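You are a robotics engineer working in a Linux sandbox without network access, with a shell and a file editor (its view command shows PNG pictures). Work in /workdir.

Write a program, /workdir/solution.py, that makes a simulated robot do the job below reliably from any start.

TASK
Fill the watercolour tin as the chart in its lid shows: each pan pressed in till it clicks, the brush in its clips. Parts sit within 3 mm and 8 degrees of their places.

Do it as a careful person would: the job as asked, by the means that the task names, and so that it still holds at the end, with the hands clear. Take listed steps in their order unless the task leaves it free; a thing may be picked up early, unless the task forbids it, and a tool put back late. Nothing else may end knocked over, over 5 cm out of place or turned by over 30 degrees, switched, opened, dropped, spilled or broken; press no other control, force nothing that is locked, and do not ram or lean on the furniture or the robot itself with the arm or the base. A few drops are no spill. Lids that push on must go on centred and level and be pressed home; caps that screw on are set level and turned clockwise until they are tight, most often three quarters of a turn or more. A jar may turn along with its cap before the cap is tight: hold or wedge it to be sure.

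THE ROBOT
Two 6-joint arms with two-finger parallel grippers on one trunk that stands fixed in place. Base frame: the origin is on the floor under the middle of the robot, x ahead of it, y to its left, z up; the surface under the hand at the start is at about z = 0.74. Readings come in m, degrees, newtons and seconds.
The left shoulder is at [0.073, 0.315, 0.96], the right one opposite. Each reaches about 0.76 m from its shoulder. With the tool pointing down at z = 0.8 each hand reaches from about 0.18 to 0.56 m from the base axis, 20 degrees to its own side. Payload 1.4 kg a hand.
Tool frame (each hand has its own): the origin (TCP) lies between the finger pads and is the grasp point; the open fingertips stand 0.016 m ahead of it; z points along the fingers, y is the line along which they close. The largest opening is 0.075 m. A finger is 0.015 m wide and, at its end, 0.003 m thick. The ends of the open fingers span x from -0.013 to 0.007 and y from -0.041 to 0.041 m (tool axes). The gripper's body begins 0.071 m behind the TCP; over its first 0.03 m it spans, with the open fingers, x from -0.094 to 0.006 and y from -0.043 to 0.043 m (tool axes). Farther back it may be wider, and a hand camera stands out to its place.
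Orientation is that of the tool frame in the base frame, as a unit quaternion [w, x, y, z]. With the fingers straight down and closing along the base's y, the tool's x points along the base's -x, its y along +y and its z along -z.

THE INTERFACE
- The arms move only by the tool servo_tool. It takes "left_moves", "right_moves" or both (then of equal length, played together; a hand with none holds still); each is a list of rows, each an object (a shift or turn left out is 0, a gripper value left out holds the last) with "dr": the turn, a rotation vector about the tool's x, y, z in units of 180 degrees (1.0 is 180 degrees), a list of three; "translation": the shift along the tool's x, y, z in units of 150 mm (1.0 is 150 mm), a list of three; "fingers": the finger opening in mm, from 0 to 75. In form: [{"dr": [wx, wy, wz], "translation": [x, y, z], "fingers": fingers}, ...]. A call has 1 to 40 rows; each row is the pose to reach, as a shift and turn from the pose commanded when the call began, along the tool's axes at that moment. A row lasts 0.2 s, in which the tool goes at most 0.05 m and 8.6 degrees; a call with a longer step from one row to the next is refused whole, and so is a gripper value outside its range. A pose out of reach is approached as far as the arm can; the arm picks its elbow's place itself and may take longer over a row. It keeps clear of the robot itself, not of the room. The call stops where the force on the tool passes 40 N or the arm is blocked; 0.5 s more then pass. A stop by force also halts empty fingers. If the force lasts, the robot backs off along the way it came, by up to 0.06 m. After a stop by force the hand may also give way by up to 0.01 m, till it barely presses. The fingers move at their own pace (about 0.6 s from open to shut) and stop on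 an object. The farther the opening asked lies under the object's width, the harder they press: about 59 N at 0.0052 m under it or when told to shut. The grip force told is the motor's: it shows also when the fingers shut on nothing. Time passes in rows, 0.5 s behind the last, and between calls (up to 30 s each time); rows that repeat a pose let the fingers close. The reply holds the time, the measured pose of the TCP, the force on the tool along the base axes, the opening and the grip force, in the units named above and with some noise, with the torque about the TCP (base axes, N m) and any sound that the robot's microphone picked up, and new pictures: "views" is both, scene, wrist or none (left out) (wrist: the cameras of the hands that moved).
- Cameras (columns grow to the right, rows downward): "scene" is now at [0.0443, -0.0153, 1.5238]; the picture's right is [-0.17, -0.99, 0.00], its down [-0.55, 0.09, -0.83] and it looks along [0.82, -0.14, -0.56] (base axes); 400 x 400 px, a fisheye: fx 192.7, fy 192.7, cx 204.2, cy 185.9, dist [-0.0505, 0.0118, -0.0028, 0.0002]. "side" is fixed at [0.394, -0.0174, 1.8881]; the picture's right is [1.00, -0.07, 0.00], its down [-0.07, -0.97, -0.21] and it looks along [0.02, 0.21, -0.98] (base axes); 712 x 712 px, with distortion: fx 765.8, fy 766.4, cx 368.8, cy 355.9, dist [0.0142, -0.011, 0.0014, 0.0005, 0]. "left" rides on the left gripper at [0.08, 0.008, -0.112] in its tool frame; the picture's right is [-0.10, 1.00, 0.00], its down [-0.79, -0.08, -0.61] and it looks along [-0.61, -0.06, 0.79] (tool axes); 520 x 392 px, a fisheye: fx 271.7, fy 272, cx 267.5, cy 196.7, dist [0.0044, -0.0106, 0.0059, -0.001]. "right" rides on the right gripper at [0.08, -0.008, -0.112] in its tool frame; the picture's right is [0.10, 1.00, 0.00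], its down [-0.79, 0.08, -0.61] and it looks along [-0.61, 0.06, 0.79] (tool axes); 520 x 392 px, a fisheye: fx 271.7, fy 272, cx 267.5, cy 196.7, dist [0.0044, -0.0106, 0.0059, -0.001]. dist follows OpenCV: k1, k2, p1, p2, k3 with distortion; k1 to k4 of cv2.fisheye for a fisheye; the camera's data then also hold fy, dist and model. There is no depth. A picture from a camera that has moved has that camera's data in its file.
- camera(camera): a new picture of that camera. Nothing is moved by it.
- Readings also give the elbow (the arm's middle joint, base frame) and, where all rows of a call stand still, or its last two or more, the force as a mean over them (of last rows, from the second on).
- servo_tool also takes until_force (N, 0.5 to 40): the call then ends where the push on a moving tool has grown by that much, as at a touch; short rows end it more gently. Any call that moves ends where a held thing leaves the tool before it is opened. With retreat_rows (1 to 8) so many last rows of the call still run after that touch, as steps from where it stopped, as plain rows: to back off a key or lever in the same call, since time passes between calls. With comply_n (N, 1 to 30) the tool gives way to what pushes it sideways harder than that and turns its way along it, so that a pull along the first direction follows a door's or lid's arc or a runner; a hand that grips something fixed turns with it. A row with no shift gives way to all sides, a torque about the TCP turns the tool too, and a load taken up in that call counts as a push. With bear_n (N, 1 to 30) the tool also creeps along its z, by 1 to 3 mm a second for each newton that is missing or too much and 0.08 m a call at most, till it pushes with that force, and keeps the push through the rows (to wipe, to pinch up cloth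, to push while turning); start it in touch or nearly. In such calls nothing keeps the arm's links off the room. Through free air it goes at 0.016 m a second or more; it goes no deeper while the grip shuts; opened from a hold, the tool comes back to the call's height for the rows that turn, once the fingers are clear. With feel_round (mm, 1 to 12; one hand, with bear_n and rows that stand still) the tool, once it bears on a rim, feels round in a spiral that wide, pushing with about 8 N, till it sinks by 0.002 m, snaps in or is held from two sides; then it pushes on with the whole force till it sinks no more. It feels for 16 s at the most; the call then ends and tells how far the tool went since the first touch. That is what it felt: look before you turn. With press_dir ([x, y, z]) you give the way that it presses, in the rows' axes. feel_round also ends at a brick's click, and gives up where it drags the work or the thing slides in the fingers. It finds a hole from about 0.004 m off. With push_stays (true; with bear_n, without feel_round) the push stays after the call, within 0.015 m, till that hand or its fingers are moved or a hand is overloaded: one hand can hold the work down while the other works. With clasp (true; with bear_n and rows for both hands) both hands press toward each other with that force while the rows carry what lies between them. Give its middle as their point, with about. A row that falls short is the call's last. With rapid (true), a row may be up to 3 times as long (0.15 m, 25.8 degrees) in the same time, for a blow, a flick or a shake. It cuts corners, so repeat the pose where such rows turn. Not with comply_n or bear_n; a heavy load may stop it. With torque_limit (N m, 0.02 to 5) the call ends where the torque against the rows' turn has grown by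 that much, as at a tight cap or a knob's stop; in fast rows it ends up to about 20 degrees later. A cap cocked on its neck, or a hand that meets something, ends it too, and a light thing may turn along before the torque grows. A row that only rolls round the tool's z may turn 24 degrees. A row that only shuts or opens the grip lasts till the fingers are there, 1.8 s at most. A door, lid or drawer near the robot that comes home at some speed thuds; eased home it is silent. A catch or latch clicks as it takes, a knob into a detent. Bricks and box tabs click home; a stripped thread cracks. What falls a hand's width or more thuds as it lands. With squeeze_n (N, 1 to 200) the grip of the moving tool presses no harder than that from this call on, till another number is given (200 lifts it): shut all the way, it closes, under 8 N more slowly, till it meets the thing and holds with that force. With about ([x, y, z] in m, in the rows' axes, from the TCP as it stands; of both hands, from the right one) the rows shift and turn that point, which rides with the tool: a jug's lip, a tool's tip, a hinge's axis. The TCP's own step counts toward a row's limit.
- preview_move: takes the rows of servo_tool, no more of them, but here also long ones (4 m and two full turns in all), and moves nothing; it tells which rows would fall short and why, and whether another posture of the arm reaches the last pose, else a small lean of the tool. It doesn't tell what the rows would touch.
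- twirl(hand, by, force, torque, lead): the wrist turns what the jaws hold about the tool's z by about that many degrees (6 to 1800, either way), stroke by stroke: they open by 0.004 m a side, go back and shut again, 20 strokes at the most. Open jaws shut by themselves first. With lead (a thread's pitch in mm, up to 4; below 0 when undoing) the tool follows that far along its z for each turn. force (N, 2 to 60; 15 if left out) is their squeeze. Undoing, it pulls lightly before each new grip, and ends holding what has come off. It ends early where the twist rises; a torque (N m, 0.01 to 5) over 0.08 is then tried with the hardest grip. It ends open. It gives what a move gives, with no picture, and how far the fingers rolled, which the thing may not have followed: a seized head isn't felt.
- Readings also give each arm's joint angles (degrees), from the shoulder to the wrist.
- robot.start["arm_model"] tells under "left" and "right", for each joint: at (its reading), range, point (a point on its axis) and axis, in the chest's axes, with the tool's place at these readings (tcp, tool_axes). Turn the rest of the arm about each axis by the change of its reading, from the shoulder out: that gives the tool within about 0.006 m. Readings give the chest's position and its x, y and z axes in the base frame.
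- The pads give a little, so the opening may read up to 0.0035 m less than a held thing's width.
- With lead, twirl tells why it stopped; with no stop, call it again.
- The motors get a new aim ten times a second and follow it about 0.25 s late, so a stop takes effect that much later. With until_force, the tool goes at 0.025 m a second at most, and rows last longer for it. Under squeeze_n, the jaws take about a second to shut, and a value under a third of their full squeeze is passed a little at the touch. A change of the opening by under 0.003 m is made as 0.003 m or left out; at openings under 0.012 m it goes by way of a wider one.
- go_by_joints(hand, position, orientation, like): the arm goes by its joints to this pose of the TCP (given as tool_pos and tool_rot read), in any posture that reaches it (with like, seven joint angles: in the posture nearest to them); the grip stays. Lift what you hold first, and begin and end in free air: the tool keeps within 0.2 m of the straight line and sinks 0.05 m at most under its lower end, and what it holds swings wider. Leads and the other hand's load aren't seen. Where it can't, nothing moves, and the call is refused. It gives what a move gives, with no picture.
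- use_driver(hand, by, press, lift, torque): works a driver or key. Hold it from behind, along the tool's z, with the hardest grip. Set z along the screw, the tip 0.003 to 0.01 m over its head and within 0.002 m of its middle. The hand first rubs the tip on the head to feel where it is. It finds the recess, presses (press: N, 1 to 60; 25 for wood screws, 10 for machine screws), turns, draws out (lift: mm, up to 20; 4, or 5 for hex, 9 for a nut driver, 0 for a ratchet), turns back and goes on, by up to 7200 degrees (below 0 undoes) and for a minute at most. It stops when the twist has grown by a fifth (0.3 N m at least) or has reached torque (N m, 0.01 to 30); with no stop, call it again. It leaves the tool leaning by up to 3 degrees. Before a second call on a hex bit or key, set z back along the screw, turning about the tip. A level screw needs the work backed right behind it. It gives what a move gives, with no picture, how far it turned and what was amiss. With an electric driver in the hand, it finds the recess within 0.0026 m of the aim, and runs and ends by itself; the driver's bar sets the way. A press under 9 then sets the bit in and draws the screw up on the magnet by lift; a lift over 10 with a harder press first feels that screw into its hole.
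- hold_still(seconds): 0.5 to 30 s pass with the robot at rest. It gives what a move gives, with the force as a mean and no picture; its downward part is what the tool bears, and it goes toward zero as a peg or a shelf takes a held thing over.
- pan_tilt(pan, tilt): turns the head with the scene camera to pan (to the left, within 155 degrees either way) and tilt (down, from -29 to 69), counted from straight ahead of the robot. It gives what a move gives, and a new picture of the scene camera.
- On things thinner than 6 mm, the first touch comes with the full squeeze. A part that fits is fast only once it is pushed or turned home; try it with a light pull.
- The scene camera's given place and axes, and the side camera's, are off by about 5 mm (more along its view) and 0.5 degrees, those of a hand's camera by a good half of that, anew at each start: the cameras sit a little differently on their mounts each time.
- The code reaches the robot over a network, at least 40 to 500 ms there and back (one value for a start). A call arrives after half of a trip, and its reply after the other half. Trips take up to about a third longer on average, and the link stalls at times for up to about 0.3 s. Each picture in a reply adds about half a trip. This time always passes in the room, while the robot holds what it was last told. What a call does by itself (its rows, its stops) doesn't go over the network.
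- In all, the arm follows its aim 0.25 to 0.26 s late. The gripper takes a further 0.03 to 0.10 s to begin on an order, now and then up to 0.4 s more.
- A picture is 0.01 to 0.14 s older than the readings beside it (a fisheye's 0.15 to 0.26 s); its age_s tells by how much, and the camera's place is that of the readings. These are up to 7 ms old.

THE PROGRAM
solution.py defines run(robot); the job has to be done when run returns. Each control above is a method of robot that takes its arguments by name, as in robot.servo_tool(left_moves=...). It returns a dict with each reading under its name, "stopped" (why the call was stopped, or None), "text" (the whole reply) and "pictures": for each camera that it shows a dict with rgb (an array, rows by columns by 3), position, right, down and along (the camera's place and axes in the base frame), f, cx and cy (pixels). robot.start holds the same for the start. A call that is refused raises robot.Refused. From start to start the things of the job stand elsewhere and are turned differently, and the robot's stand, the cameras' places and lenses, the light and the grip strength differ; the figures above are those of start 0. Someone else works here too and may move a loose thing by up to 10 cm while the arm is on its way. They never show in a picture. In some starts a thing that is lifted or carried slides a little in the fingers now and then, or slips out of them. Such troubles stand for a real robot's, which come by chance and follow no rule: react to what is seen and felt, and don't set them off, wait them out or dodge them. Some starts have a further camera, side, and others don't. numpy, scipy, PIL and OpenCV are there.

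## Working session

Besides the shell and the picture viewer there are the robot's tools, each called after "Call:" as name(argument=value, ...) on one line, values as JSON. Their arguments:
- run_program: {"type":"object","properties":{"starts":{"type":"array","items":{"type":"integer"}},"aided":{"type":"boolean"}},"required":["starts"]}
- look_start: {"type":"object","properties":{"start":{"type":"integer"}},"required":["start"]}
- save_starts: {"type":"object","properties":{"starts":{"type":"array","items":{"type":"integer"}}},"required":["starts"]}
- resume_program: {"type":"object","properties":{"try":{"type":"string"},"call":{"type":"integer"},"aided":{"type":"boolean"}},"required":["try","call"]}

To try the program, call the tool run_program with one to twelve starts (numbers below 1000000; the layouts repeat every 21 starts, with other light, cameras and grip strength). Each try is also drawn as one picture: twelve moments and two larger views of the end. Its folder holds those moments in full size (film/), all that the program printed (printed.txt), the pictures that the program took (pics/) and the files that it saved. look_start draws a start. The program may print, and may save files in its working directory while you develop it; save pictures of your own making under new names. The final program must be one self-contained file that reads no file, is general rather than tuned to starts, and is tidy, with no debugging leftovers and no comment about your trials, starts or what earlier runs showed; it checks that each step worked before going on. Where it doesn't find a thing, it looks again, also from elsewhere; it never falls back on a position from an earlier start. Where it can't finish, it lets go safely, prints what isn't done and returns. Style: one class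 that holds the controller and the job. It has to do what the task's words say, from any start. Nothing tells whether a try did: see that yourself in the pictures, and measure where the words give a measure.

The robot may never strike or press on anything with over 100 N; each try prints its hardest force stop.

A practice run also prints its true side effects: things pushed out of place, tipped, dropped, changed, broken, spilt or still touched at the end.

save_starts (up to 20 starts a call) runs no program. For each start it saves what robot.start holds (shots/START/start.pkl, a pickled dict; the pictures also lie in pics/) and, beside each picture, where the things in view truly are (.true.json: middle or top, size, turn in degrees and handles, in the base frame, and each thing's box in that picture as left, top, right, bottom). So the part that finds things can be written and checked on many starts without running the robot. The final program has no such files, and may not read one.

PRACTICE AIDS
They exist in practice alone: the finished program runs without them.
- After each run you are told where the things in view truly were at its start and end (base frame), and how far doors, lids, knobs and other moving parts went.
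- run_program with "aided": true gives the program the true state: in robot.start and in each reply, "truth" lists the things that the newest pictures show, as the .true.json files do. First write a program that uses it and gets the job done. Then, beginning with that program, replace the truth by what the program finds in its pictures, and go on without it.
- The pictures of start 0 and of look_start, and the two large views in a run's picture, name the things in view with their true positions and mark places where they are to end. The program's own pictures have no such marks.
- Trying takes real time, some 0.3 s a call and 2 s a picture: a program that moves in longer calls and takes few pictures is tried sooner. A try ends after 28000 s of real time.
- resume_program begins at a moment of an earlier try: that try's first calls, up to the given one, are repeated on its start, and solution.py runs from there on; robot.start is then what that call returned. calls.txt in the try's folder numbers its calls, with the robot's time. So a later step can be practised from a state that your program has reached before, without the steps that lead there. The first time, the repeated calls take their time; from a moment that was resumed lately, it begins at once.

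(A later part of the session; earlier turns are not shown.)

```bash
cd /workdir && cat > dev/summ.py <<'E'
import json,glob,pickle,sys
for s in map(int,sys.argv[1:]):
    th={}
    cams=[]
    for f in sorted(glob.glob(f'shots/{s}/pics/*.true.json')):
        cams.append(f.split('_')[-1].split('.')[0])
        for t in json.load(open(f))['things']: th[t['name']]=t
    d=pickle.load(open(f'shots/{s}/start.pkl','rb'))
    print('== start',s,cams,d['head pan, tilt'],d['left_tool_pos'],d['right_tool_pos'])
    for n,t in sorted(th.items()):
        ex={k:v for k,v in t.items() if k not in('name','centre','size','yaw','tilt','foot_top_z','box')}
        sz=t.get('size')
        print('  %-10s'%n[:10],t.get('centre'),'' if sz==[0.019,0.03,0.012] else sz,t.get('yaw'),t.get('tilt') or '', ex or '')
E
python3 dev/summ.py $(seq 2 19)
```

```text
== start 2 ['left', 'right', 'scene', 'side'] [26.2, 41.9] [0.3764, 0.2662, 0.9538] [0.3199, -0.0874, 0.9548]
  brush boar [0.488, -0.17, 0.751] [0.15, 0.15, 0.023] -90.0  
  cadmium pa [0.483, -0.102, 0.754]  81.0  
  cobalt pan [0.559, 0.314, 0.752]  24.0 24 
  crimson pa [0.387, 0.171, 0.75]  96.0 19 
  etching pa [0.77, 0.19, 0.85] None None  {'corners': [[0.845, 0.285, 0.85], [0.695, 0.285, 0.85], [0.695, 0.095, 0.85], [0.845, 0.095, 0.85]], 'top_z': 0.85, 'own_corners': [[0.695, 0.095, 0.85], [0.845, 0.095, 0.85], [0.845, 0.285, 0.85], [0.695, 0.285, 0.85]], 'lies_open': 1.0}
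  gamboge pa [0.51, 0.221, 0.754]  79.0  
  lampblack  [0.468, 0.297, 0.754]  -90.0  
  mauve pan  [0.455, -0.249, 0.753]  -9.0 30 
  pan board  [0.481, 0.241, 0.744] [0.15, 0.15, 0.008] -95.0  
  rose pan   [0.518, -0.151, 0.754]  -90.0  
  travel bru [0.426, -0.17, 0.762] [0.132, 0.009, 0.009] -90.0 2 
  turquoise  [0.513, 0.188, 0.754]  -95.0  
  umber pan  [0.518, -0.189, 0.754]  -90.0  
  viridian p [0.42, 0.313, 0.754]  167.0  
  watercolou [0.456, 0.006, 0.746] [0.206, 0.092, 0.013] 164.0  
  watercolou [0.437, -0.062, 0.795] None None  {'handles': [[0.433, -0.077, 0.837]], 'moves': 'turns', 'axis': [0.96, -0.27, 0.0], 'pivot': [0.443, -0.039, 0.753], 'now': 112.0, 'shut_open': [0.0, 112.0]}
== start 3 ['left', 'right', 'scene', 'side'] [16.1, 68.8] [0.2757, 0.2845, 1.0046] [0.2987, -0.3921, 0.9506]
  brush boar [0.488, -0.12, 0.751] [0.15, 0.15, 0.023] -90.0  
  cadmium pa [0.533, -0.047, 0.754]  87.0  
  cobalt pan [0.419, 0.235, 0.754]  -14.0  
  crimson pa [0.516, 0.333, 0.754]  127.0  
  gamboge pa [0.468, 0.303, 0.754]  145.0  
  lampblack  [0.564, 0.361, 0.752]  -39.0 23 
  mauve pan  [0.474, -0.151, 0.754]  79.0  
  pan board  [0.486, 0.301, 0.744] [0.15, 0.15, 0.008] -86.0  
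  rose pan   [0.518, -0.101, 0.754]  -90.0  
  travel bru [0.426, -0.12, 0.762] [0.132, 0.009, 0.009] -90.0 2 
  turquoise  [0.526, 0.254, 0.754]  -86.0  
  umber pan  [0.574, -0.123, 0.749]  -177.0 29 
  viridian p [0.494, 0.386, 0.751]  162.0 20 
  watercolou [0.513, 0.095, 0.746] [0.206, 0.092, 0.013] 101.0  
  watercolou [0.444, 0.082, 0.795] None None  {'handles': [[0.428, 0.079, 0.837]], 'moves': 'turns', 'axis': [0.19, -0.98, 0.0], 'pivot': [0.467, 0.086, 0.753], 'now': 112.0, 'shut_open': [0.0, 112.0]}
== start 4 ['left', 'right', 'scene', 'side'] [-11.2, 37.5] [0.3833, 0.2074, 0.9541] [0.2725, -0.4497, 0.9895]
  brush boar [0.488, -0.22, 0.751] [0.15, 0.15, 0.023] -90.0  
  cadmium pa [0.471, -0.207, 0.754]  -22.0  
  cobalt pan [0.459, 0.122, 0.753]  178.0 34 
  crimson pa [0.525, 0.2, 0.754]  -90.0  
  etching pa [0.77, 0.14, 0.85] None None  {'corners': [[0.845, 0.235, 0.85], [0.695, 0.235, 0.85], [0.695, 0.045, 0.85], [0.845, 0.045, 0.85]], 'top_z': 0.85, 'own_corners': [[0.695, 0.045, 0.85], [0.845, 0.045, 0.85], [0.845, 0.235, 0.85], [0.695, 0.235, 0.85]], 'lies_open': 1.0}
  gamboge pa [0.477, 0.189, 0.754]  119.0  
  lampblack  [0.427, 0.236, 0.754]  -76.0  
  mauve pan  [0.57, -0.231, 0.751]  -146.0 24 
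  pan board  [0.488, 0.2, 0.744] [0.15, 0.15, 0.008] -90.0  
  rose pan   [0.518, -0.201, 0.754]  -90.0  
  travel bru [0.426, -0.22, 0.762] [0.132, 0.009, 0.009] -90.0 2 
  turquoise  [0.525, 0.15, 0.754]  -90.0  
  umber pan  [0.497, -0.26, 0.754]  -23.0  
  viridian p [0.561, 0.267, 0.754]  126.0  
  watercolou [0.521, -0.017, 0.746] [0.206, 0.092, 0.013] 82.0  
  watercolou [0.451, -0.008, 0.795] None None  {'handles': [[0.436, -0.006, 0.837]], 'moves': 'turns', 'axis': [-0.13, -0.99, 0.0], 'pivot': [0.474, -0.011, 0.753], 'now': 112.0, 'shut_open': [0.0, 112.0]}
== start 5 ['left', 'right', 'scene', 'side'] [-4.5, 49.8] [0.2671, 0.5827, 0.9553] [0.2914, -0.4109, 0.9511]
  brush boar [0.488, -0.17, 0.751] [0.15, 0.15, 0.023] -90.0  
  cadmium pa [0.574, -0.105, 0.75]  157.0 46 
  cobalt pan [0.424, 0.197, 0.754]  78.0  
  crimson pa [0.495, 0.345, 0.749]  -54.0 90 
  gamboge pa [0.443, 0.281, 0.754]  19.0  
  lampblack  [0.406, 0.33, 0.751]  127.0 19 
  mauve pan  [0.579, -0.23, 0.749]  -5.0 90 
  pan board  [0.489, 0.257, 0.744] [0.15, 0.15, 0.008] -91.0  
  rose pan   [0.518, -0.151, 0.754]  -90.0  
  travel bru [0.426, -0.17, 0.762] [0.132, 0.009, 0.009] -90.0 2 
  umber pan  [0.473, -0.227, 0.754]  -42.0  
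  viridian p [0.569, 0.301, 0.753]  85.0 31 
  watercolou [0.44, 0.035, 0.746] [0.206, 0.092, 0.013] 176.0  
  watercolou [0.435, -0.036, 0.795] None None  {'handles': [[0.434, -0.051, 0.837]], 'moves': 'turns', 'axis': [1.0, -0.06, 0.0], 'pivot': [0.437, -0.012, 0.753], 'now': 112.0, 'shut_open': [0.0, 112.0]}
== start 6 ['left', 'right', 'scene', 'side'] [22.4, 68.8] [0.2584, 0.3048, 0.9884] [0.3058, -0.3728, 0.9524]
  brush boar [0.488, -0.12, 0.751] [0.15, 0.15, 0.023] -90.0  
  cadmium pa [0.533, -0.205, 0.751]  40.0 19 
  cobalt pan [0.441, 0.263, 0.754]  -107.0  
  crimson pa [0.566, 0.298, 0.75]  -165.0 31 
  gamboge pa [0.406, 0.371, 0.746]  -64.0  
  lampblack  [0.431, 0.334, 0.754]  -75.0  
  mauve pan  [0.475, -0.161, 0.754]  6.0  
  pan board  [0.48, 0.296, 0.744] [0.15, 0.15, 0.008] -75.0  
  rose pan   [0.518, -0.101, 0.754]  -90.0  
  travel bru [0.426, -0.12, 0.762] [0.132, 0.009, 0.009] -90.0 2 
  turquoise  [0.529, 0.257, 0.754]  -75.0  
  umber pan  [0.466, -0.063, 0.754]  73.0  
  viridian p [0.467, 0.22, 0.754]  78.0  
  watercolou [0.426, 0.117, 0.746] [0.206, 0.092, 0.013] -12.0  
  watercolou [0.441, 0.186, 0.795] None None  {'handles': [[0.444, 0.201, 0.837]], 'moves': 'turns', 'axis': [-0.98, 0.2, 0.0], 'pivot': [0.436, 0.163, 0.753], 'now': 112.0, 'shut_open': [0.0, 112.0]}
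== start 7 ['left', 'right', 'scene', 'side'] [8.6, 47.0] [0.3669, 0.2742, 0.9534] [0.2984, -0.3937, 0.9505]
  brush boar [0.538, -0.17, 0.751] [0.15, 0.15, 0.023] -90.0  
  cadmium pa [0.522, -0.23, 0.754]  43.0  
  cobalt pan [0.558, 0.256, 0.754]  -159.0  
  crimson pa [0.52, 0.335, 0.746]  89.0  
  gamboge pa [0.448, 0.31, 0.746]  -173.0  
  lampblack  [0.522, 0.202, 0.754]  -108.0  
  mauve pan  [0.622, -0.222, 0.751]  -122.0 19 
  pan board  [0.538, 0.25, 0.744] [0.15, 0.15, 0.008] -90.0  
  rose pan   [0.568, -0.151, 0.754]  -90.0  
  travel bru [0.476, -0.17, 0.762] [0.132, 0.009, 0.009] -90.0 2 
  turquoise  [0.575, 0.2, 0.754]  -90.0  
  umber pan  [0.544, -0.096, 0.754]  47.0  
  viridian p [0.611, 0.255, 0.754]  132.0  
  watercolou [0.52, 0.076, 0.746] [0.206, 0.092, 0.013] 11.0  
  watercolou [0.507, 0.146, 0.795] None None  {'handles': [[0.504, 0.161, 0.837]], 'moves': 'turns', 'axis': [-0.98, -0.19, 0.0], 'pivot': [0.512, 0.122, 0.753], 'now': 112.0, 'shut_open': [0.0, 112.0]}
== start 8 ['left', 'right', 'scene', 'side'] [-24.9, 38.1] [0.2635, 0.4553, 0.9721] [0.2566, -0.4678, 1.0139]
  brush boar [0.488, -0.276, 0.751] [0.15, 0.15, 0.023] -86.0  
  cadmium pa [0.473, -0.277, 0.754]  -92.0  
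  cobalt pan [0.42, 0.081, 0.754]  37.0  
  crimson pa [0.545, 0.145, 0.754]  -154.0  
  gamboge pa [0.47, 0.143, 0.754]  5.0  
  lampblack  [0.451, 0.2, 0.754]  -90.0  
  mauve pan  [0.569, -0.221, 0.746]  -176.0  
  pan board  [0.488, 0.15, 0.744] [0.15, 0.15, 0.008] -90.0  
  rose pan   [0.516, -0.254, 0.754]  -86.0  
  travel bru [0.426, -0.28, 0.762] [0.132, 0.009, 0.009] -86.0 2 
  umber pan  [0.518, -0.326, 0.754]  4.0  
  viridian p [0.543, 0.202, 0.754]  -136.0  
  watercolou [0.425, -0.067, 0.746] [0.206, 0.092, 0.013] 71.0  
== start 9 ['left', 'right', 'scene', 'side'] [-35.9, 56.5] [0.2624, 0.4647, 0.9899] [0.3579, -0.1645, 0.955]
  brush boar [0.488, -0.27, 0.751] [0.15, 0.15, 0.023] -90.0  
  cadmium pa [0.465, -0.254, 0.754]  84.0  
  cobalt pan [0.42, 0.073, 0.752]  -15.0 27 
  crimson pa [0.527, 0.223, 0.746]  -100.0  
  gamboge pa [0.568, 0.153, 0.754]  151.0  
  lampblack  [0.469, 0.16, 0.754]  -170.0  
  mauve pan  [0.552, -0.332, 0.754]  33.0  
  pan board  [0.492, 0.143, 0.744] [0.15, 0.15, 0.008] -99.0  
  rose pan   [0.518, -0.251, 0.754]  -90.0  
  travel bru [0.426, -0.27, 0.762] [0.132, 0.009, 0.009] -90.0 2 
  turquoise  [0.52, 0.087, 0.754]  -99.0  
  umber pan  [0.493, -0.311, 0.754]  -21.0  
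  viridian p [0.536, 0.186, 0.754]  -99.0  
  watercolou [0.432, -0.07, 0.746] [0.206, 0.092, 0.013] 96.0  
  watercolou [0.362, -0.078, 0.795] None None  {'handles': [[0.346, -0.079, 0.837]], 'moves': 'turns', 'axis': [0.11, -0.99, 0.0], 'pivot': [0.385, -0.075, 0.753], 'now': 112.0, 'shut_open': [0.0, 112.0]}
== start 10 ['left', 'right', 'scene', 'side'] [-38.9, 42.1] [0.308, 0.1358, 0.9836] [0.3056, -0.1311, 0.9548]
  brush boar [0.438, -0.32, 0.751] [0.15, 0.15, 0.023] -90.0  
  cadmium pa [0.419, -0.249, 0.754]  -87.0  
  cobalt pan [0.401, 0.05, 0.754]  -90.0  
  crimson pa [0.504, 0.102, 0.754]  -45.0  
  etching pa [0.72, 0.04, 0.85] None None  {'corners': [[0.795, 0.135, 0.85], [0.645, 0.135, 0.85], [0.645, -0.055, 0.85], [0.795, -0.055, 0.85]], 'top_z': 0.85, 'own_corners': [[0.645, -0.055, 0.85], [0.795, -0.055, 0.85], [0.795, 0.135, 0.85], [0.645, 0.135, 0.85]], 'lies_open': 1.0}
  gamboge pa [0.383, 0.096, 0.754]  73.0  
  lampblack  [0.436, 0.13, 0.754]  8.0  
  mauve pan  [0.505, -0.376, 0.754]  97.0  
  pan board  [0.438, 0.1, 0.744] [0.15, 0.15, 0.008] -90.0  
  rose pan   [0.468, -0.301, 0.754]  -90.0  
  travel bru [0.376, -0.32, 0.762] [0.132, 0.009, 0.009] -90.0 2 
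  turquoise  [0.475, 0.05, 0.754]  -90.0  
  umber pan  [0.5, -0.248, 0.754]  53.0  
  viridian p [0.448, 0.185, 0.75]  110.0 47 
  watercolou [0.383, -0.083, 0.746] [0.206, 0.092, 0.013] 22.0  
  watercolou [0.356, -0.018, 0.795] None None  {'handles': [[0.35, -0.004, 0.837]], 'moves': 'turns', 'axis': [-0.93, -0.38, 0.0], 'pivot': [0.365, -0.04, 0.753], 'now': 112.0, 'shut_open': [0.0, 112.0]}
== start 11 ['left', 'right', 'scene', 'side'] [-2.7, 53.1] [0.2704, 0.5806, 0.9552] [0.2915, -0.4165, 0.9515]
  brush boar [0.488, -0.17, 0.751] [0.15, 0.15, 0.023] -90.0  
  cadmium pa [0.474, -0.253, 0.751]  -55.0 23 
  cobalt pan [0.475, 0.218, 0.754]  69.0  
  crimson pa [0.549, 0.263, 0.754]  -81.0  
  gamboge pa [0.553, 0.334, 0.751]  8.0 21 
  lampblack  [0.462, 0.313, 0.754]  -70.0  
  mauve pan  [0.508, -0.106, 0.754]  -104.0  
  rose pan   [0.518, -0.151, 0.754]  -90.0  
  travel bru [0.426, -0.17, 0.762] [0.132, 0.009, 0.009] -90.0 2 
  umber pan  [0.566, -0.231, 0.753]  -70.0 30 
  viridian p [0.509, 0.334, 0.751]  -66.0 34 
  watercolou [0.477, 0.053, 0.746] [0.206, 0.092, 0.013] -13.0  
== start 12 ['left', 'right', 'scene', 'side'] [-20.2, 59.4] [0.3067, 0.1276, 0.9541] [0.3194, -0.0918, 0.9548]
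  brush boar [0.439, -0.278, 0.751] [0.15, 0.15, 0.023] -80.0  
  cadmium pa [0.459, -0.216, 0.754]  -80.0  
  cobalt pan [0.386, 0.079, 0.754]  -78.0  
  crimson pa [0.448, 0.225, 0.754]  -57.0  
  etching pa [0.72, 0.09, 0.85] None None  {'corners': [[0.795, 0.185, 0.85], [0.645, 0.185, 0.85], [0.645, -0.005, 0.85], [0.795, -0.005, 0.85]], 'top_z': 0.85, 'own_corners': [[0.645, -0.005, 0.85], [0.795, -0.005, 0.85], [0.795, 0.185, 0.85], [0.645, 0.185, 0.85]], 'lies_open': 1.0}
  gamboge pa [0.389, 0.144, 0.754]  18.0  
  lampblack  [0.357, 0.235, 0.75]  -70.0 38 
  mauve pan  [0.49, -0.316, 0.754]  -131.0  
  pan board  [0.436, 0.155, 0.744] [0.15, 0.15, 0.008] -89.0  
  rose pan   [0.466, -0.254, 0.754]  -80.0  
  travel bru [0.378, -0.288, 0.762] [0.132, 0.009, 0.009] -81.0 2 
  turquoise  [0.474, 0.105, 0.754]  -89.0  
  umber pan  [0.416, -0.253, 0.754]  9.0  
  viridian p [0.521, 0.23, 0.746]  26.0  
  watercolou [0.41, -0.072, 0.746] [0.206, 0.092, 0.013] -28.0  
  watercolou [0.443, -0.01, 0.795] None None  {'handles': [[0.451, 0.004, 0.837]], 'moves': 'turns', 'axis': [-0.88, 0.47, 0.0], 'pivot': [0.432, -0.031, 0.753], 'now': 112.0, 'shut_open': [0.0, 112.0]}
== start 13 ['left', 'right', 'scene', 'side'] [-22.8, 68.8] [0.3279, 0.2228, 0.9781] [0.3069, -0.1271, 0.9845]
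  brush boar [0.488, -0.22, 0.751] [0.15, 0.15, 0.023] -90.0  
  cadmium pa [0.465, -0.288, 0.754]  172.0  
  cobalt pan [0.464, 0.201, 0.754]  57.0  
  crimson pa [0.45, 0.25, 0.754]  149.0  
  gamboge pa [0.394, 0.139, 0.749]  160.0 90 
  lampblack  [0.402, 0.26, 0.751]  -70.0 18 
  mauve pan  [0.473, -0.149, 0.754]  54.0  
  pan board  [0.488, 0.2, 0.744] [0.15, 0.15, 0.008] -90.0  
  rose pan   [0.518, -0.201, 0.754]  -90.0  
  travel bru [0.426, -0.22, 0.762] [0.132, 0.009, 0.009] -90.0 2 
  turquoise  [0.525, 0.15, 0.754]  -90.0  
  umber pan  [0.508, -0.313, 0.749]  -83.0 90 
  viridian p [0.577, 0.241, 0.749]  10.0 90 
  watercolou [0.498, -0.006, 0.746] [0.206, 0.092, 0.013] 43.0  
  watercolou [0.45, 0.046, 0.795] None None  {'handles': [[0.439, 0.057, 0.837]], 'moves': 'turns', 'axis': [-0.73, -0.68, 0.0], 'pivot': [0.466, 0.028, 0.753], 'now': 112.0, 'shut_open': [0.0, 112.0]}
== start 14 ['left', 'right', 'scene', 'side'] [-26.8, 68.8] [0.2774, 0.4372, 1.0087] [0.3483, -0.1846, 0.9533]
  brush boar [0.438, -0.32, 0.751] [0.15, 0.15, 0.023] -90.0  
  cadmium pa [0.505, -0.26, 0.754]  99.0  
  cobalt pan [0.445, 0.037, 0.754]  -157.0  
  crimson pa [0.449, 0.148, 0.754]  33.0  
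  etching pa [0.72, 0.04, 0.85] None None  {'corners': [[0.795, 0.135, 0.85], [0.645, 0.135, 0.85], [0.645, -0.055, 0.85], [0.795, -0.055, 0.85]], 'top_z': 0.85, 'own_corners': [[0.645, -0.055, 0.85], [0.795, -0.055, 0.85], [0.795, 0.135, 0.85], [0.645, 0.135, 0.85]], 'lies_open': 1.0}
  gamboge pa [0.37, 0.146, 0.754]  161.0  
  lampblack  [0.394, 0.055, 0.754]  79.0  
  mauve pan  [0.41, -0.276, 0.754]  -162.0  
  pan board  [0.446, 0.11, 0.744] [0.15, 0.15, 0.008] -85.0  
  rose pan   [0.468, -0.301, 0.754]  -90.0  
  travel bru [0.376, -0.32, 0.762] [0.132, 0.009, 0.009] -90.0 2 
  turquoise  [0.487, 0.063, 0.754]  -85.0  
  umber pan  [0.419, -0.379, 0.754]  147.0  
  viridian p [0.498, 0.182, 0.754]  -62.0  
  watercolou [0.427, -0.123, 0.746] [0.206, 0.092, 0.013] -88.0  
  watercolou [0.498, -0.12, 0.795] None None  {'handles': [[0.513, -0.119, 0.837]], 'moves': 'turns', 'axis': [-0.04, 1.0, 0.0], 'pivot': [0.474, -0.121, 0.753], 'now': 112.0, 'shut_open': [0.0, 112.0]}
== start 15 ['left', 'right', 'scene', 'side'] [30.3, 68.8] [0.2126, 0.5091, 1.0022] [0.2933, -0.4021, 0.9505]
  brush boar [0.488, -0.111, 0.751] [0.15, 0.15, 0.023] -87.0  
  cadmium pa [0.579, -0.109, 0.749]  10.0 90 
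  cobalt pan [0.405, 0.232, 0.746]  -75.0  
  crimson pa [0.488, 0.303, 0.754]  -105.0  
  gamboge pa [0.562, 0.347, 0.754]  -149.0  
  lampblack  [0.463, 0.35, 0.754]  -90.0  
  mauve pan  [0.467, -0.104, 0.754]  -129.0  
  pan board  [0.5, 0.3, 0.744] [0.15, 0.15, 0.008] -90.0  
  rose pan   [0.517, -0.09, 0.754]  -87.0  
  travel bru [0.426, -0.115, 0.762] [0.132, 0.009, 0.009] -87.0 2 
  umber pan  [0.55, -0.157, 0.754]  -37.0  
  viridian p [0.507, 0.356, 0.754]  79.0  
  watercolou [0.51, 0.04, 0.746] [0.206, 0.092, 0.013] -178.0  
== start 16 ['left', 'right', 'scene', 'side'] [-8.9, 61.0] [0.19, 0.521, 0.9865] [0.3028, -0.3814, 0.9521]
  brush boar [0.488, -0.12, 0.751] [0.15, 0.15, 0.023] -90.0  
  cadmium pa [0.57, -0.034, 0.75]  -80.0 31 
  cobalt pan [0.449, 0.264, 0.754]  52.0  
  crimson pa [0.583, 0.373, 0.749]  -3.0 90 
  gamboge pa [0.43, 0.356, 0.754]  170.0  
  lampblack  [0.474, 0.373, 0.754]  -67.0  
  mauve pan  [0.504, -0.042, 0.753]  -48.0 31 
  pan board  [0.488, 0.3, 0.744] [0.15, 0.15, 0.008] -90.0  
  rose pan   [0.518, -0.101, 0.754]  -90.0  
  travel bru [0.426, -0.12, 0.762] [0.132, 0.009, 0.009] -90.0 2 
  umber pan  [0.568, -0.148, 0.752]  -81.0 27 
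  viridian p [0.525, 0.35, 0.754]  -90.0  
  watercolou [0.512, 0.134, 0.746] [0.206, 0.092, 0.013] 16.0  
== start 17 ['left', 'right', 'scene', 'side'] [-23.9, 42.5] [0.3346, 0.2125, 0.9535] [0.3218, -0.0943, 0.9761]
  brush boar [0.488, -0.22, 0.751] [0.15, 0.15, 0.023] -90.0  
  cadmium pa [0.518, -0.163, 0.754]  -90.0  
  cobalt pan [0.408, 0.116, 0.75]  -153.0 32 
  crimson pa [0.553, 0.208, 0.754]  60.0  
  gamboge pa [0.547, 0.256, 0.754]  130.0  
  lampblack  [0.424, 0.247, 0.754]  -62.0  
  mauve pan  [0.482, -0.285, 0.754]  93.0  
  pan board  [0.488, 0.2, 0.744] [0.15, 0.15, 0.008] -90.0  
  rose pan   [0.518, -0.201, 0.754]  -90.0  
  travel bru [0.426, -0.22, 0.762] [0.132, 0.009, 0.009] -90.0 2 
  turquoise  [0.525, 0.15, 0.754]  -90.0  
  umber pan  [0.518, -0.239, 0.754]  -90.0  
  viridian p [0.468, 0.146, 0.754]  -129.0  
  watercolou [0.422, -0.008, 0.746] [0.206, 0.092, 0.013] 28.0  
  watercolou [0.389, 0.055, 0.795] None None  {'handles': [[0.382, 0.068, 0.837]], 'moves': 'turns', 'axis': [-0.88, -0.47, 0.0], 'pivot': [0.4, 0.034, 0.753], 'now': 112.0, 'shut_open': [0.0, 112.0]}
== start 18 ['left', 'right', 'scene', 'side'] [-2.1, 53.2] [0.3005, 0.5501, 0.9544] [0.278, -0.4388, 0.9713]
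  brush boar [0.538, -0.22, 0.751] [0.15, 0.15, 0.023] -90.0  
  cadmium pa [0.518, -0.292, 0.754]  -141.0  
  cobalt pan [0.479, 0.256, 0.754]  -100.0  
  crimson pa [0.575, 0.2, 0.754]  -90.0  
  gamboge pa [0.471, 0.196, 0.754]  58.0  
  lampblack  [0.595, 0.27, 0.754]  98.0  
  mauve pan  [0.524, -0.223, 0.754]  148.0  
  rose pan   [0.568, -0.201, 0.754]  -90.0  
  travel bru [0.476, -0.22, 0.762] [0.132, 0.009, 0.009] -90.0 2 
  umber pan  [0.618, -0.261, 0.752]  63.0 24 
  viridian p [0.622, 0.122, 0.75]  -60.0 38 
  watercolou [0.476, -0.028, 0.746] [0.206, 0.092, 0.013] 168.0  
  watercolou [0.462, -0.097, 0.795] None None  {'handles': [[0.458, -0.112, 0.837]], 'moves': 'turns', 'axis': [0.98, -0.21, 0.0], 'pivot': [0.467, -0.074, 0.753], 'now': 112.0, 'shut_open': [0.0, 112.0]}
== start 19 ['left', 'right', 'scene', 'side'] [-25.7, 47.0] [0.3515, 0.1843, 0.9541] [0.2737, -0.4433, 0.9512]
  brush boar [0.538, -0.22, 0.751] [0.15, 0.15, 0.023] -90.0  
  cadmium pa [0.625, -0.217, 0.751]  105.0 21 
  cobalt pan [0.466, 0.117, 0.751]  120.0 24 
  crimson pa [0.57, 0.21, 0.754]  -132.0  
  gamboge pa [0.532, 0.139, 0.754]  11.0  
  lampblack  [0.569, 0.287, 0.746]  91.0  
  mauve pan  [0.606, -0.308, 0.746]  -96.0  
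  pan board  [0.538, 0.2, 0.744] [0.15, 0.15, 0.008] -90.0  
  rose pan   [0.568, -0.201, 0.754]  -90.0  
  travel bru [0.476, -0.22, 0.762] [0.132, 0.009, 0.009] -90.0 2 
  turquoise  [0.575, 0.15, 0.754]  -90.0  
  umber pan  [0.512, -0.151, 0.754]  -180.0  
  viridian p [0.465, 0.264, 0.754]  7.0  
  watercolou [0.472, -0.022, 0.746] [0.206, 0.092, 0.013] -149.0  
  watercolou [0.508, -0.083, 0.795] None None  {'handles': [[0.516, -0.096, 0.837]], 'moves': 'turns', 'axis': [0.86, 0.51, 0.0], 'pivot': [0.496, -0.062, 0.753], 'now': 112.0, 'shut_open': [0.0, 112.0]}
```

View /workdir/dev/m1.png

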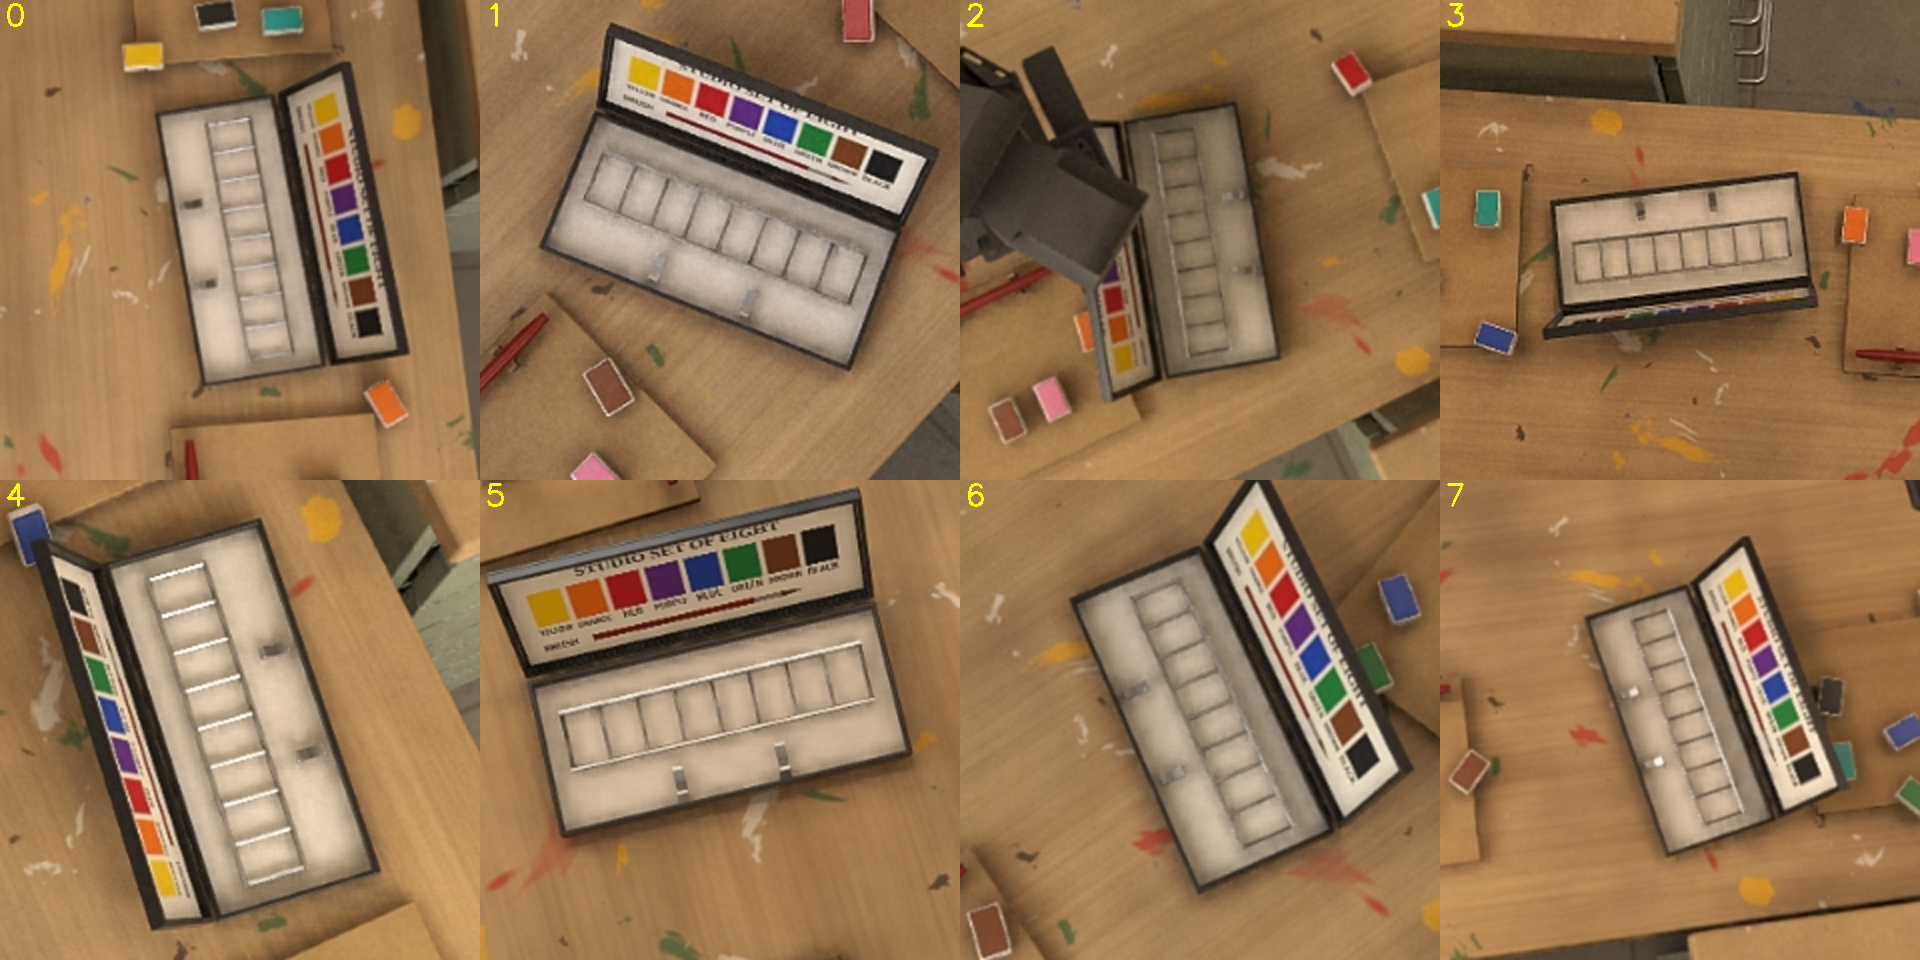

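View /workdir/dev/m2.png

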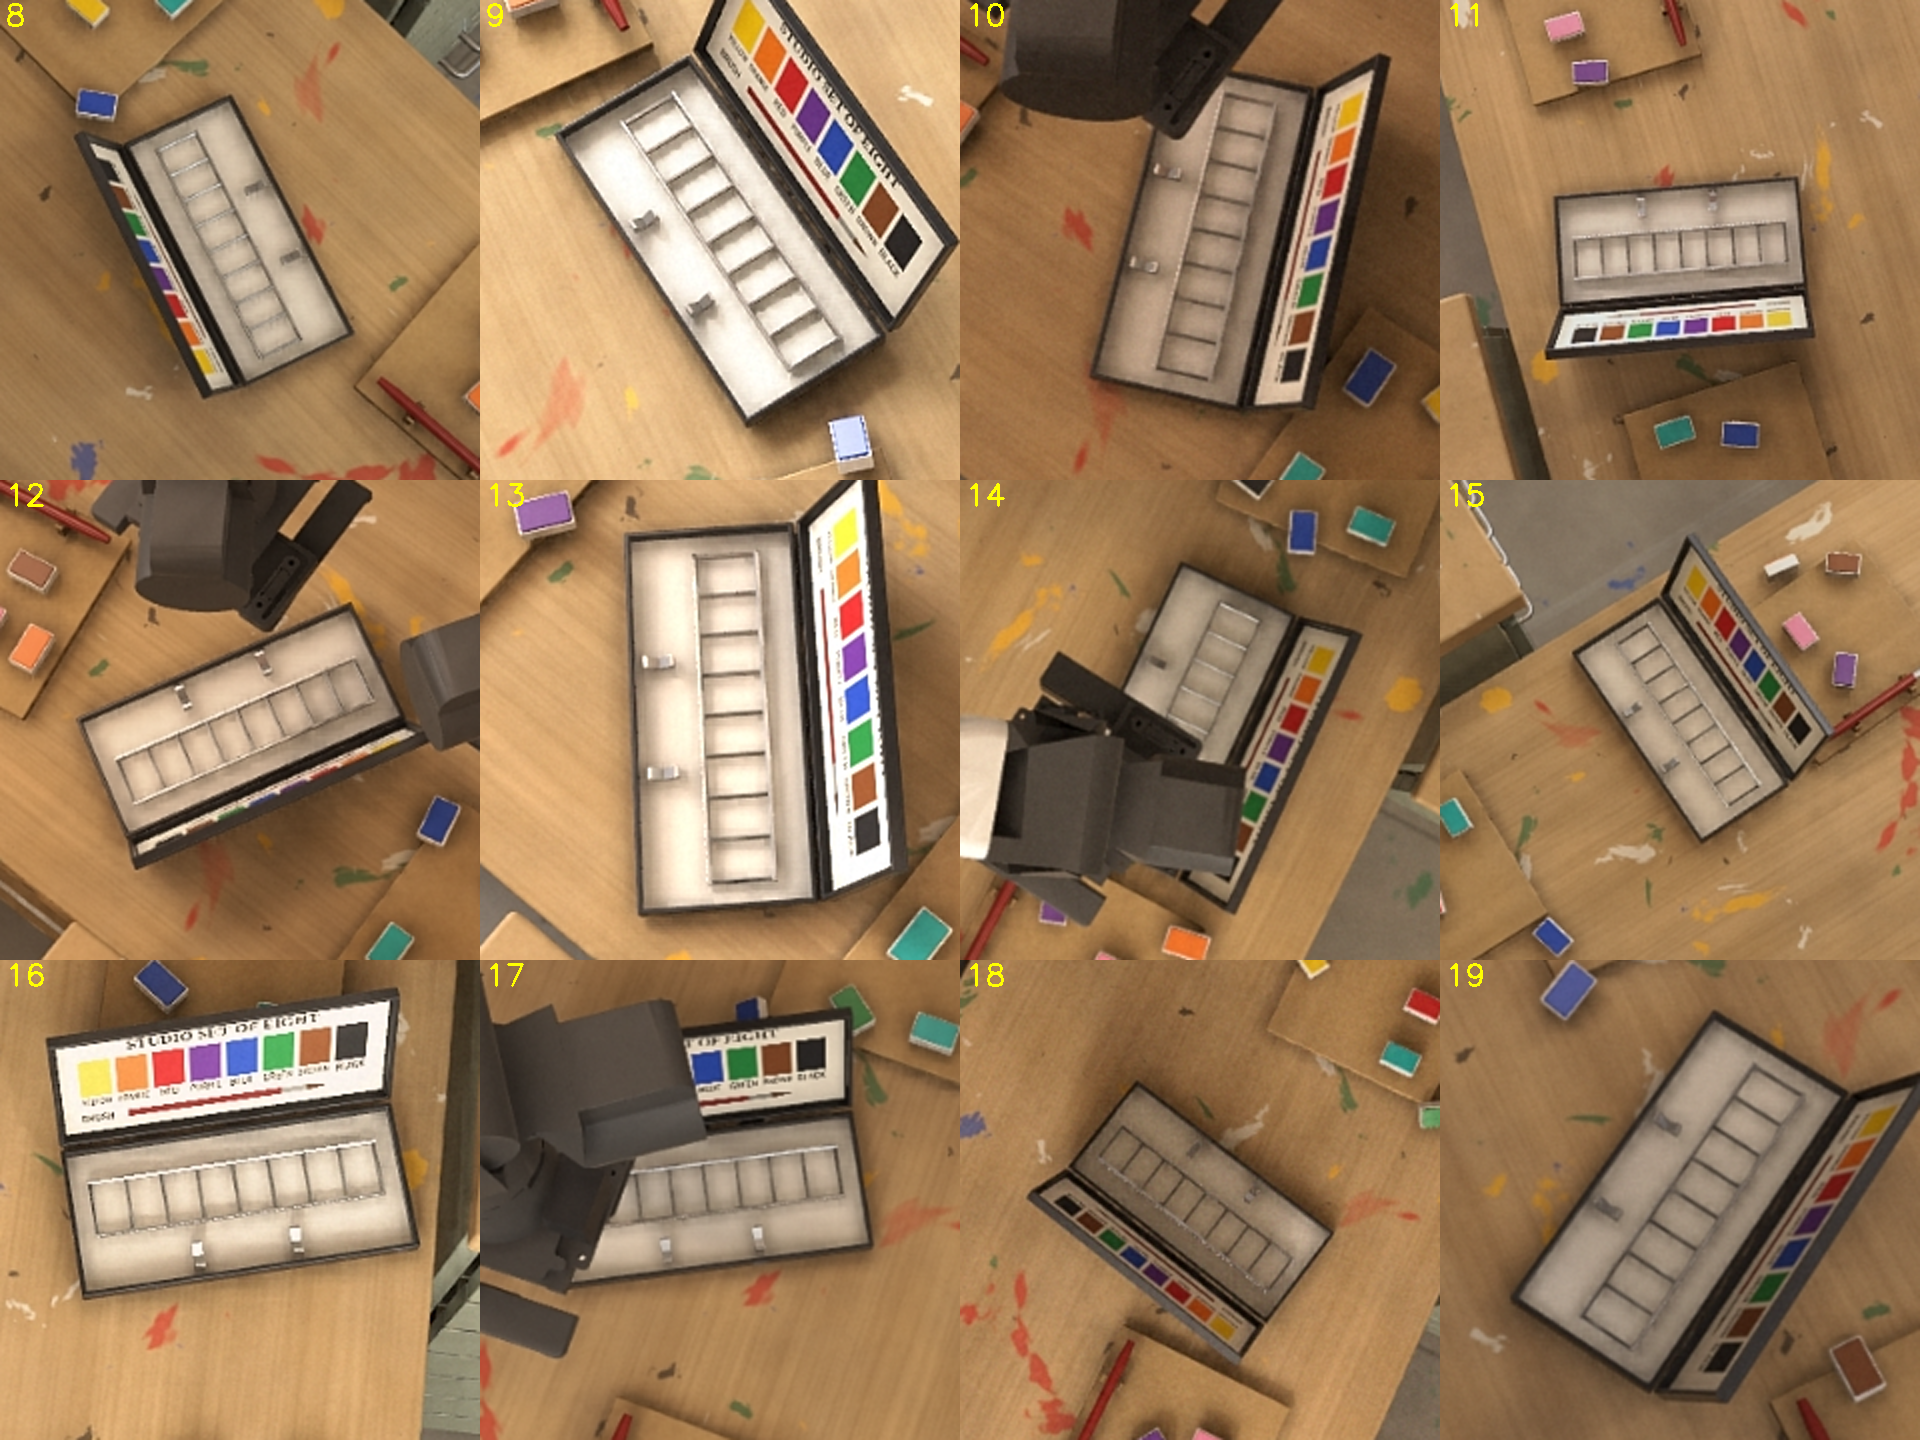

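Call:
save_starts(starts=[20,21,22,26,34,42,47,55,100,101,102,103,104,105,106,107,1000,1001,1002,1003])

```text
shots/20: start.pkl, pics/000_scene.true.json, pics/000_right.true.json, pics/000_left.true.json, pics/000_side.true.json
shots/21: start.pkl, pics/000_scene.true.json, pics/000_right.true.json, pics/000_left.true.json, pics/000_side.true.json
shots/22: start.pkl, pics/000_scene.true.json, pics/000_right.true.json, pics/000_left.true.json, pics/000_side.true.json
shots/26: start.pkl, pics/000_scene.true.json, pics/000_right.true.json, pics/000_left.true.json, pics/000_side.true.json
shots/34: start.pkl, pics/000_scene.true.json, pics/000_right.true.json, pics/000_left.true.json, pics/000_side.true.json
shots/42: start.pkl, pics/000_scene.true.json, pics/000_right.true.json, pics/000_left.true.json, pics/000_side.true.json
shots/47: start.pkl, pics/000_scene.true.json, pics/000_right.true.json, pics/000_left.true.json, pics/000_side.true.json
shots/55: start.pkl, pics/000_scene.true.json, pics/000_right.true.json, pics/000_left.true.json, pics/000_side.true.json
shots/100: start.pkl, pics/000_scene.true.json, pics/000_right.true.json, pics/000_left.true.json, pics/000_side.true.json
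shots/101: start.pkl, pics/000_scene.true.json, pics/000_right.true.json, pics/000_left.true.json, pics/000_side.true.json
shots/102: start.pkl, pics/000_scene.true.json, pics/000_right.true.json, pics/000_left.true.json, pics/000_side.true.json
shots/103: start.pkl, pics/000_scene.true.json, pics/000_right.true.json, pics/000_left.true.json, pics/000_side.true.json
shots/104: start.pkl, pics/000_scene.true.json, pics/000_right.true.json, pics/000_left.true.json, pics/000_side.true.json
shots/105: start.pkl, pics/000_scene.true.json, pics/000_right.true.json, pics/000_left.true.json, pics/000_side.true.json
shots/106: start.pkl, pics/000_scene.true.json, pics/000_right.true.json, pics/000_left.true.json, pics/000_side.true.json
shots/107: start.pkl, pics/000_scene.true.json, pics/000_right.true.json, pics/000_left.true.json, pics/000_side.true.json
shots/1000: start.pkl, pics/000_scene.true.json, pics/000_right.true.json, pics/000_left.true.json, pics/000_side.true.json
shots/1001: start.pkl, pics/000_scene.true.json, pics/000_right.true.json, pics/000_left.true.json, pics/000_side.true.json
shots/1002: start.pkl, pics/000_scene.true.json, pics/000_right.true.json, pics/000_left.true.json, pics/000_side.true.json
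shots/1003: start.pkl, pics/000_scene.true.json, pics/000_right.true.json, pics/000_left.true.json, pics/000_side.true.json
```

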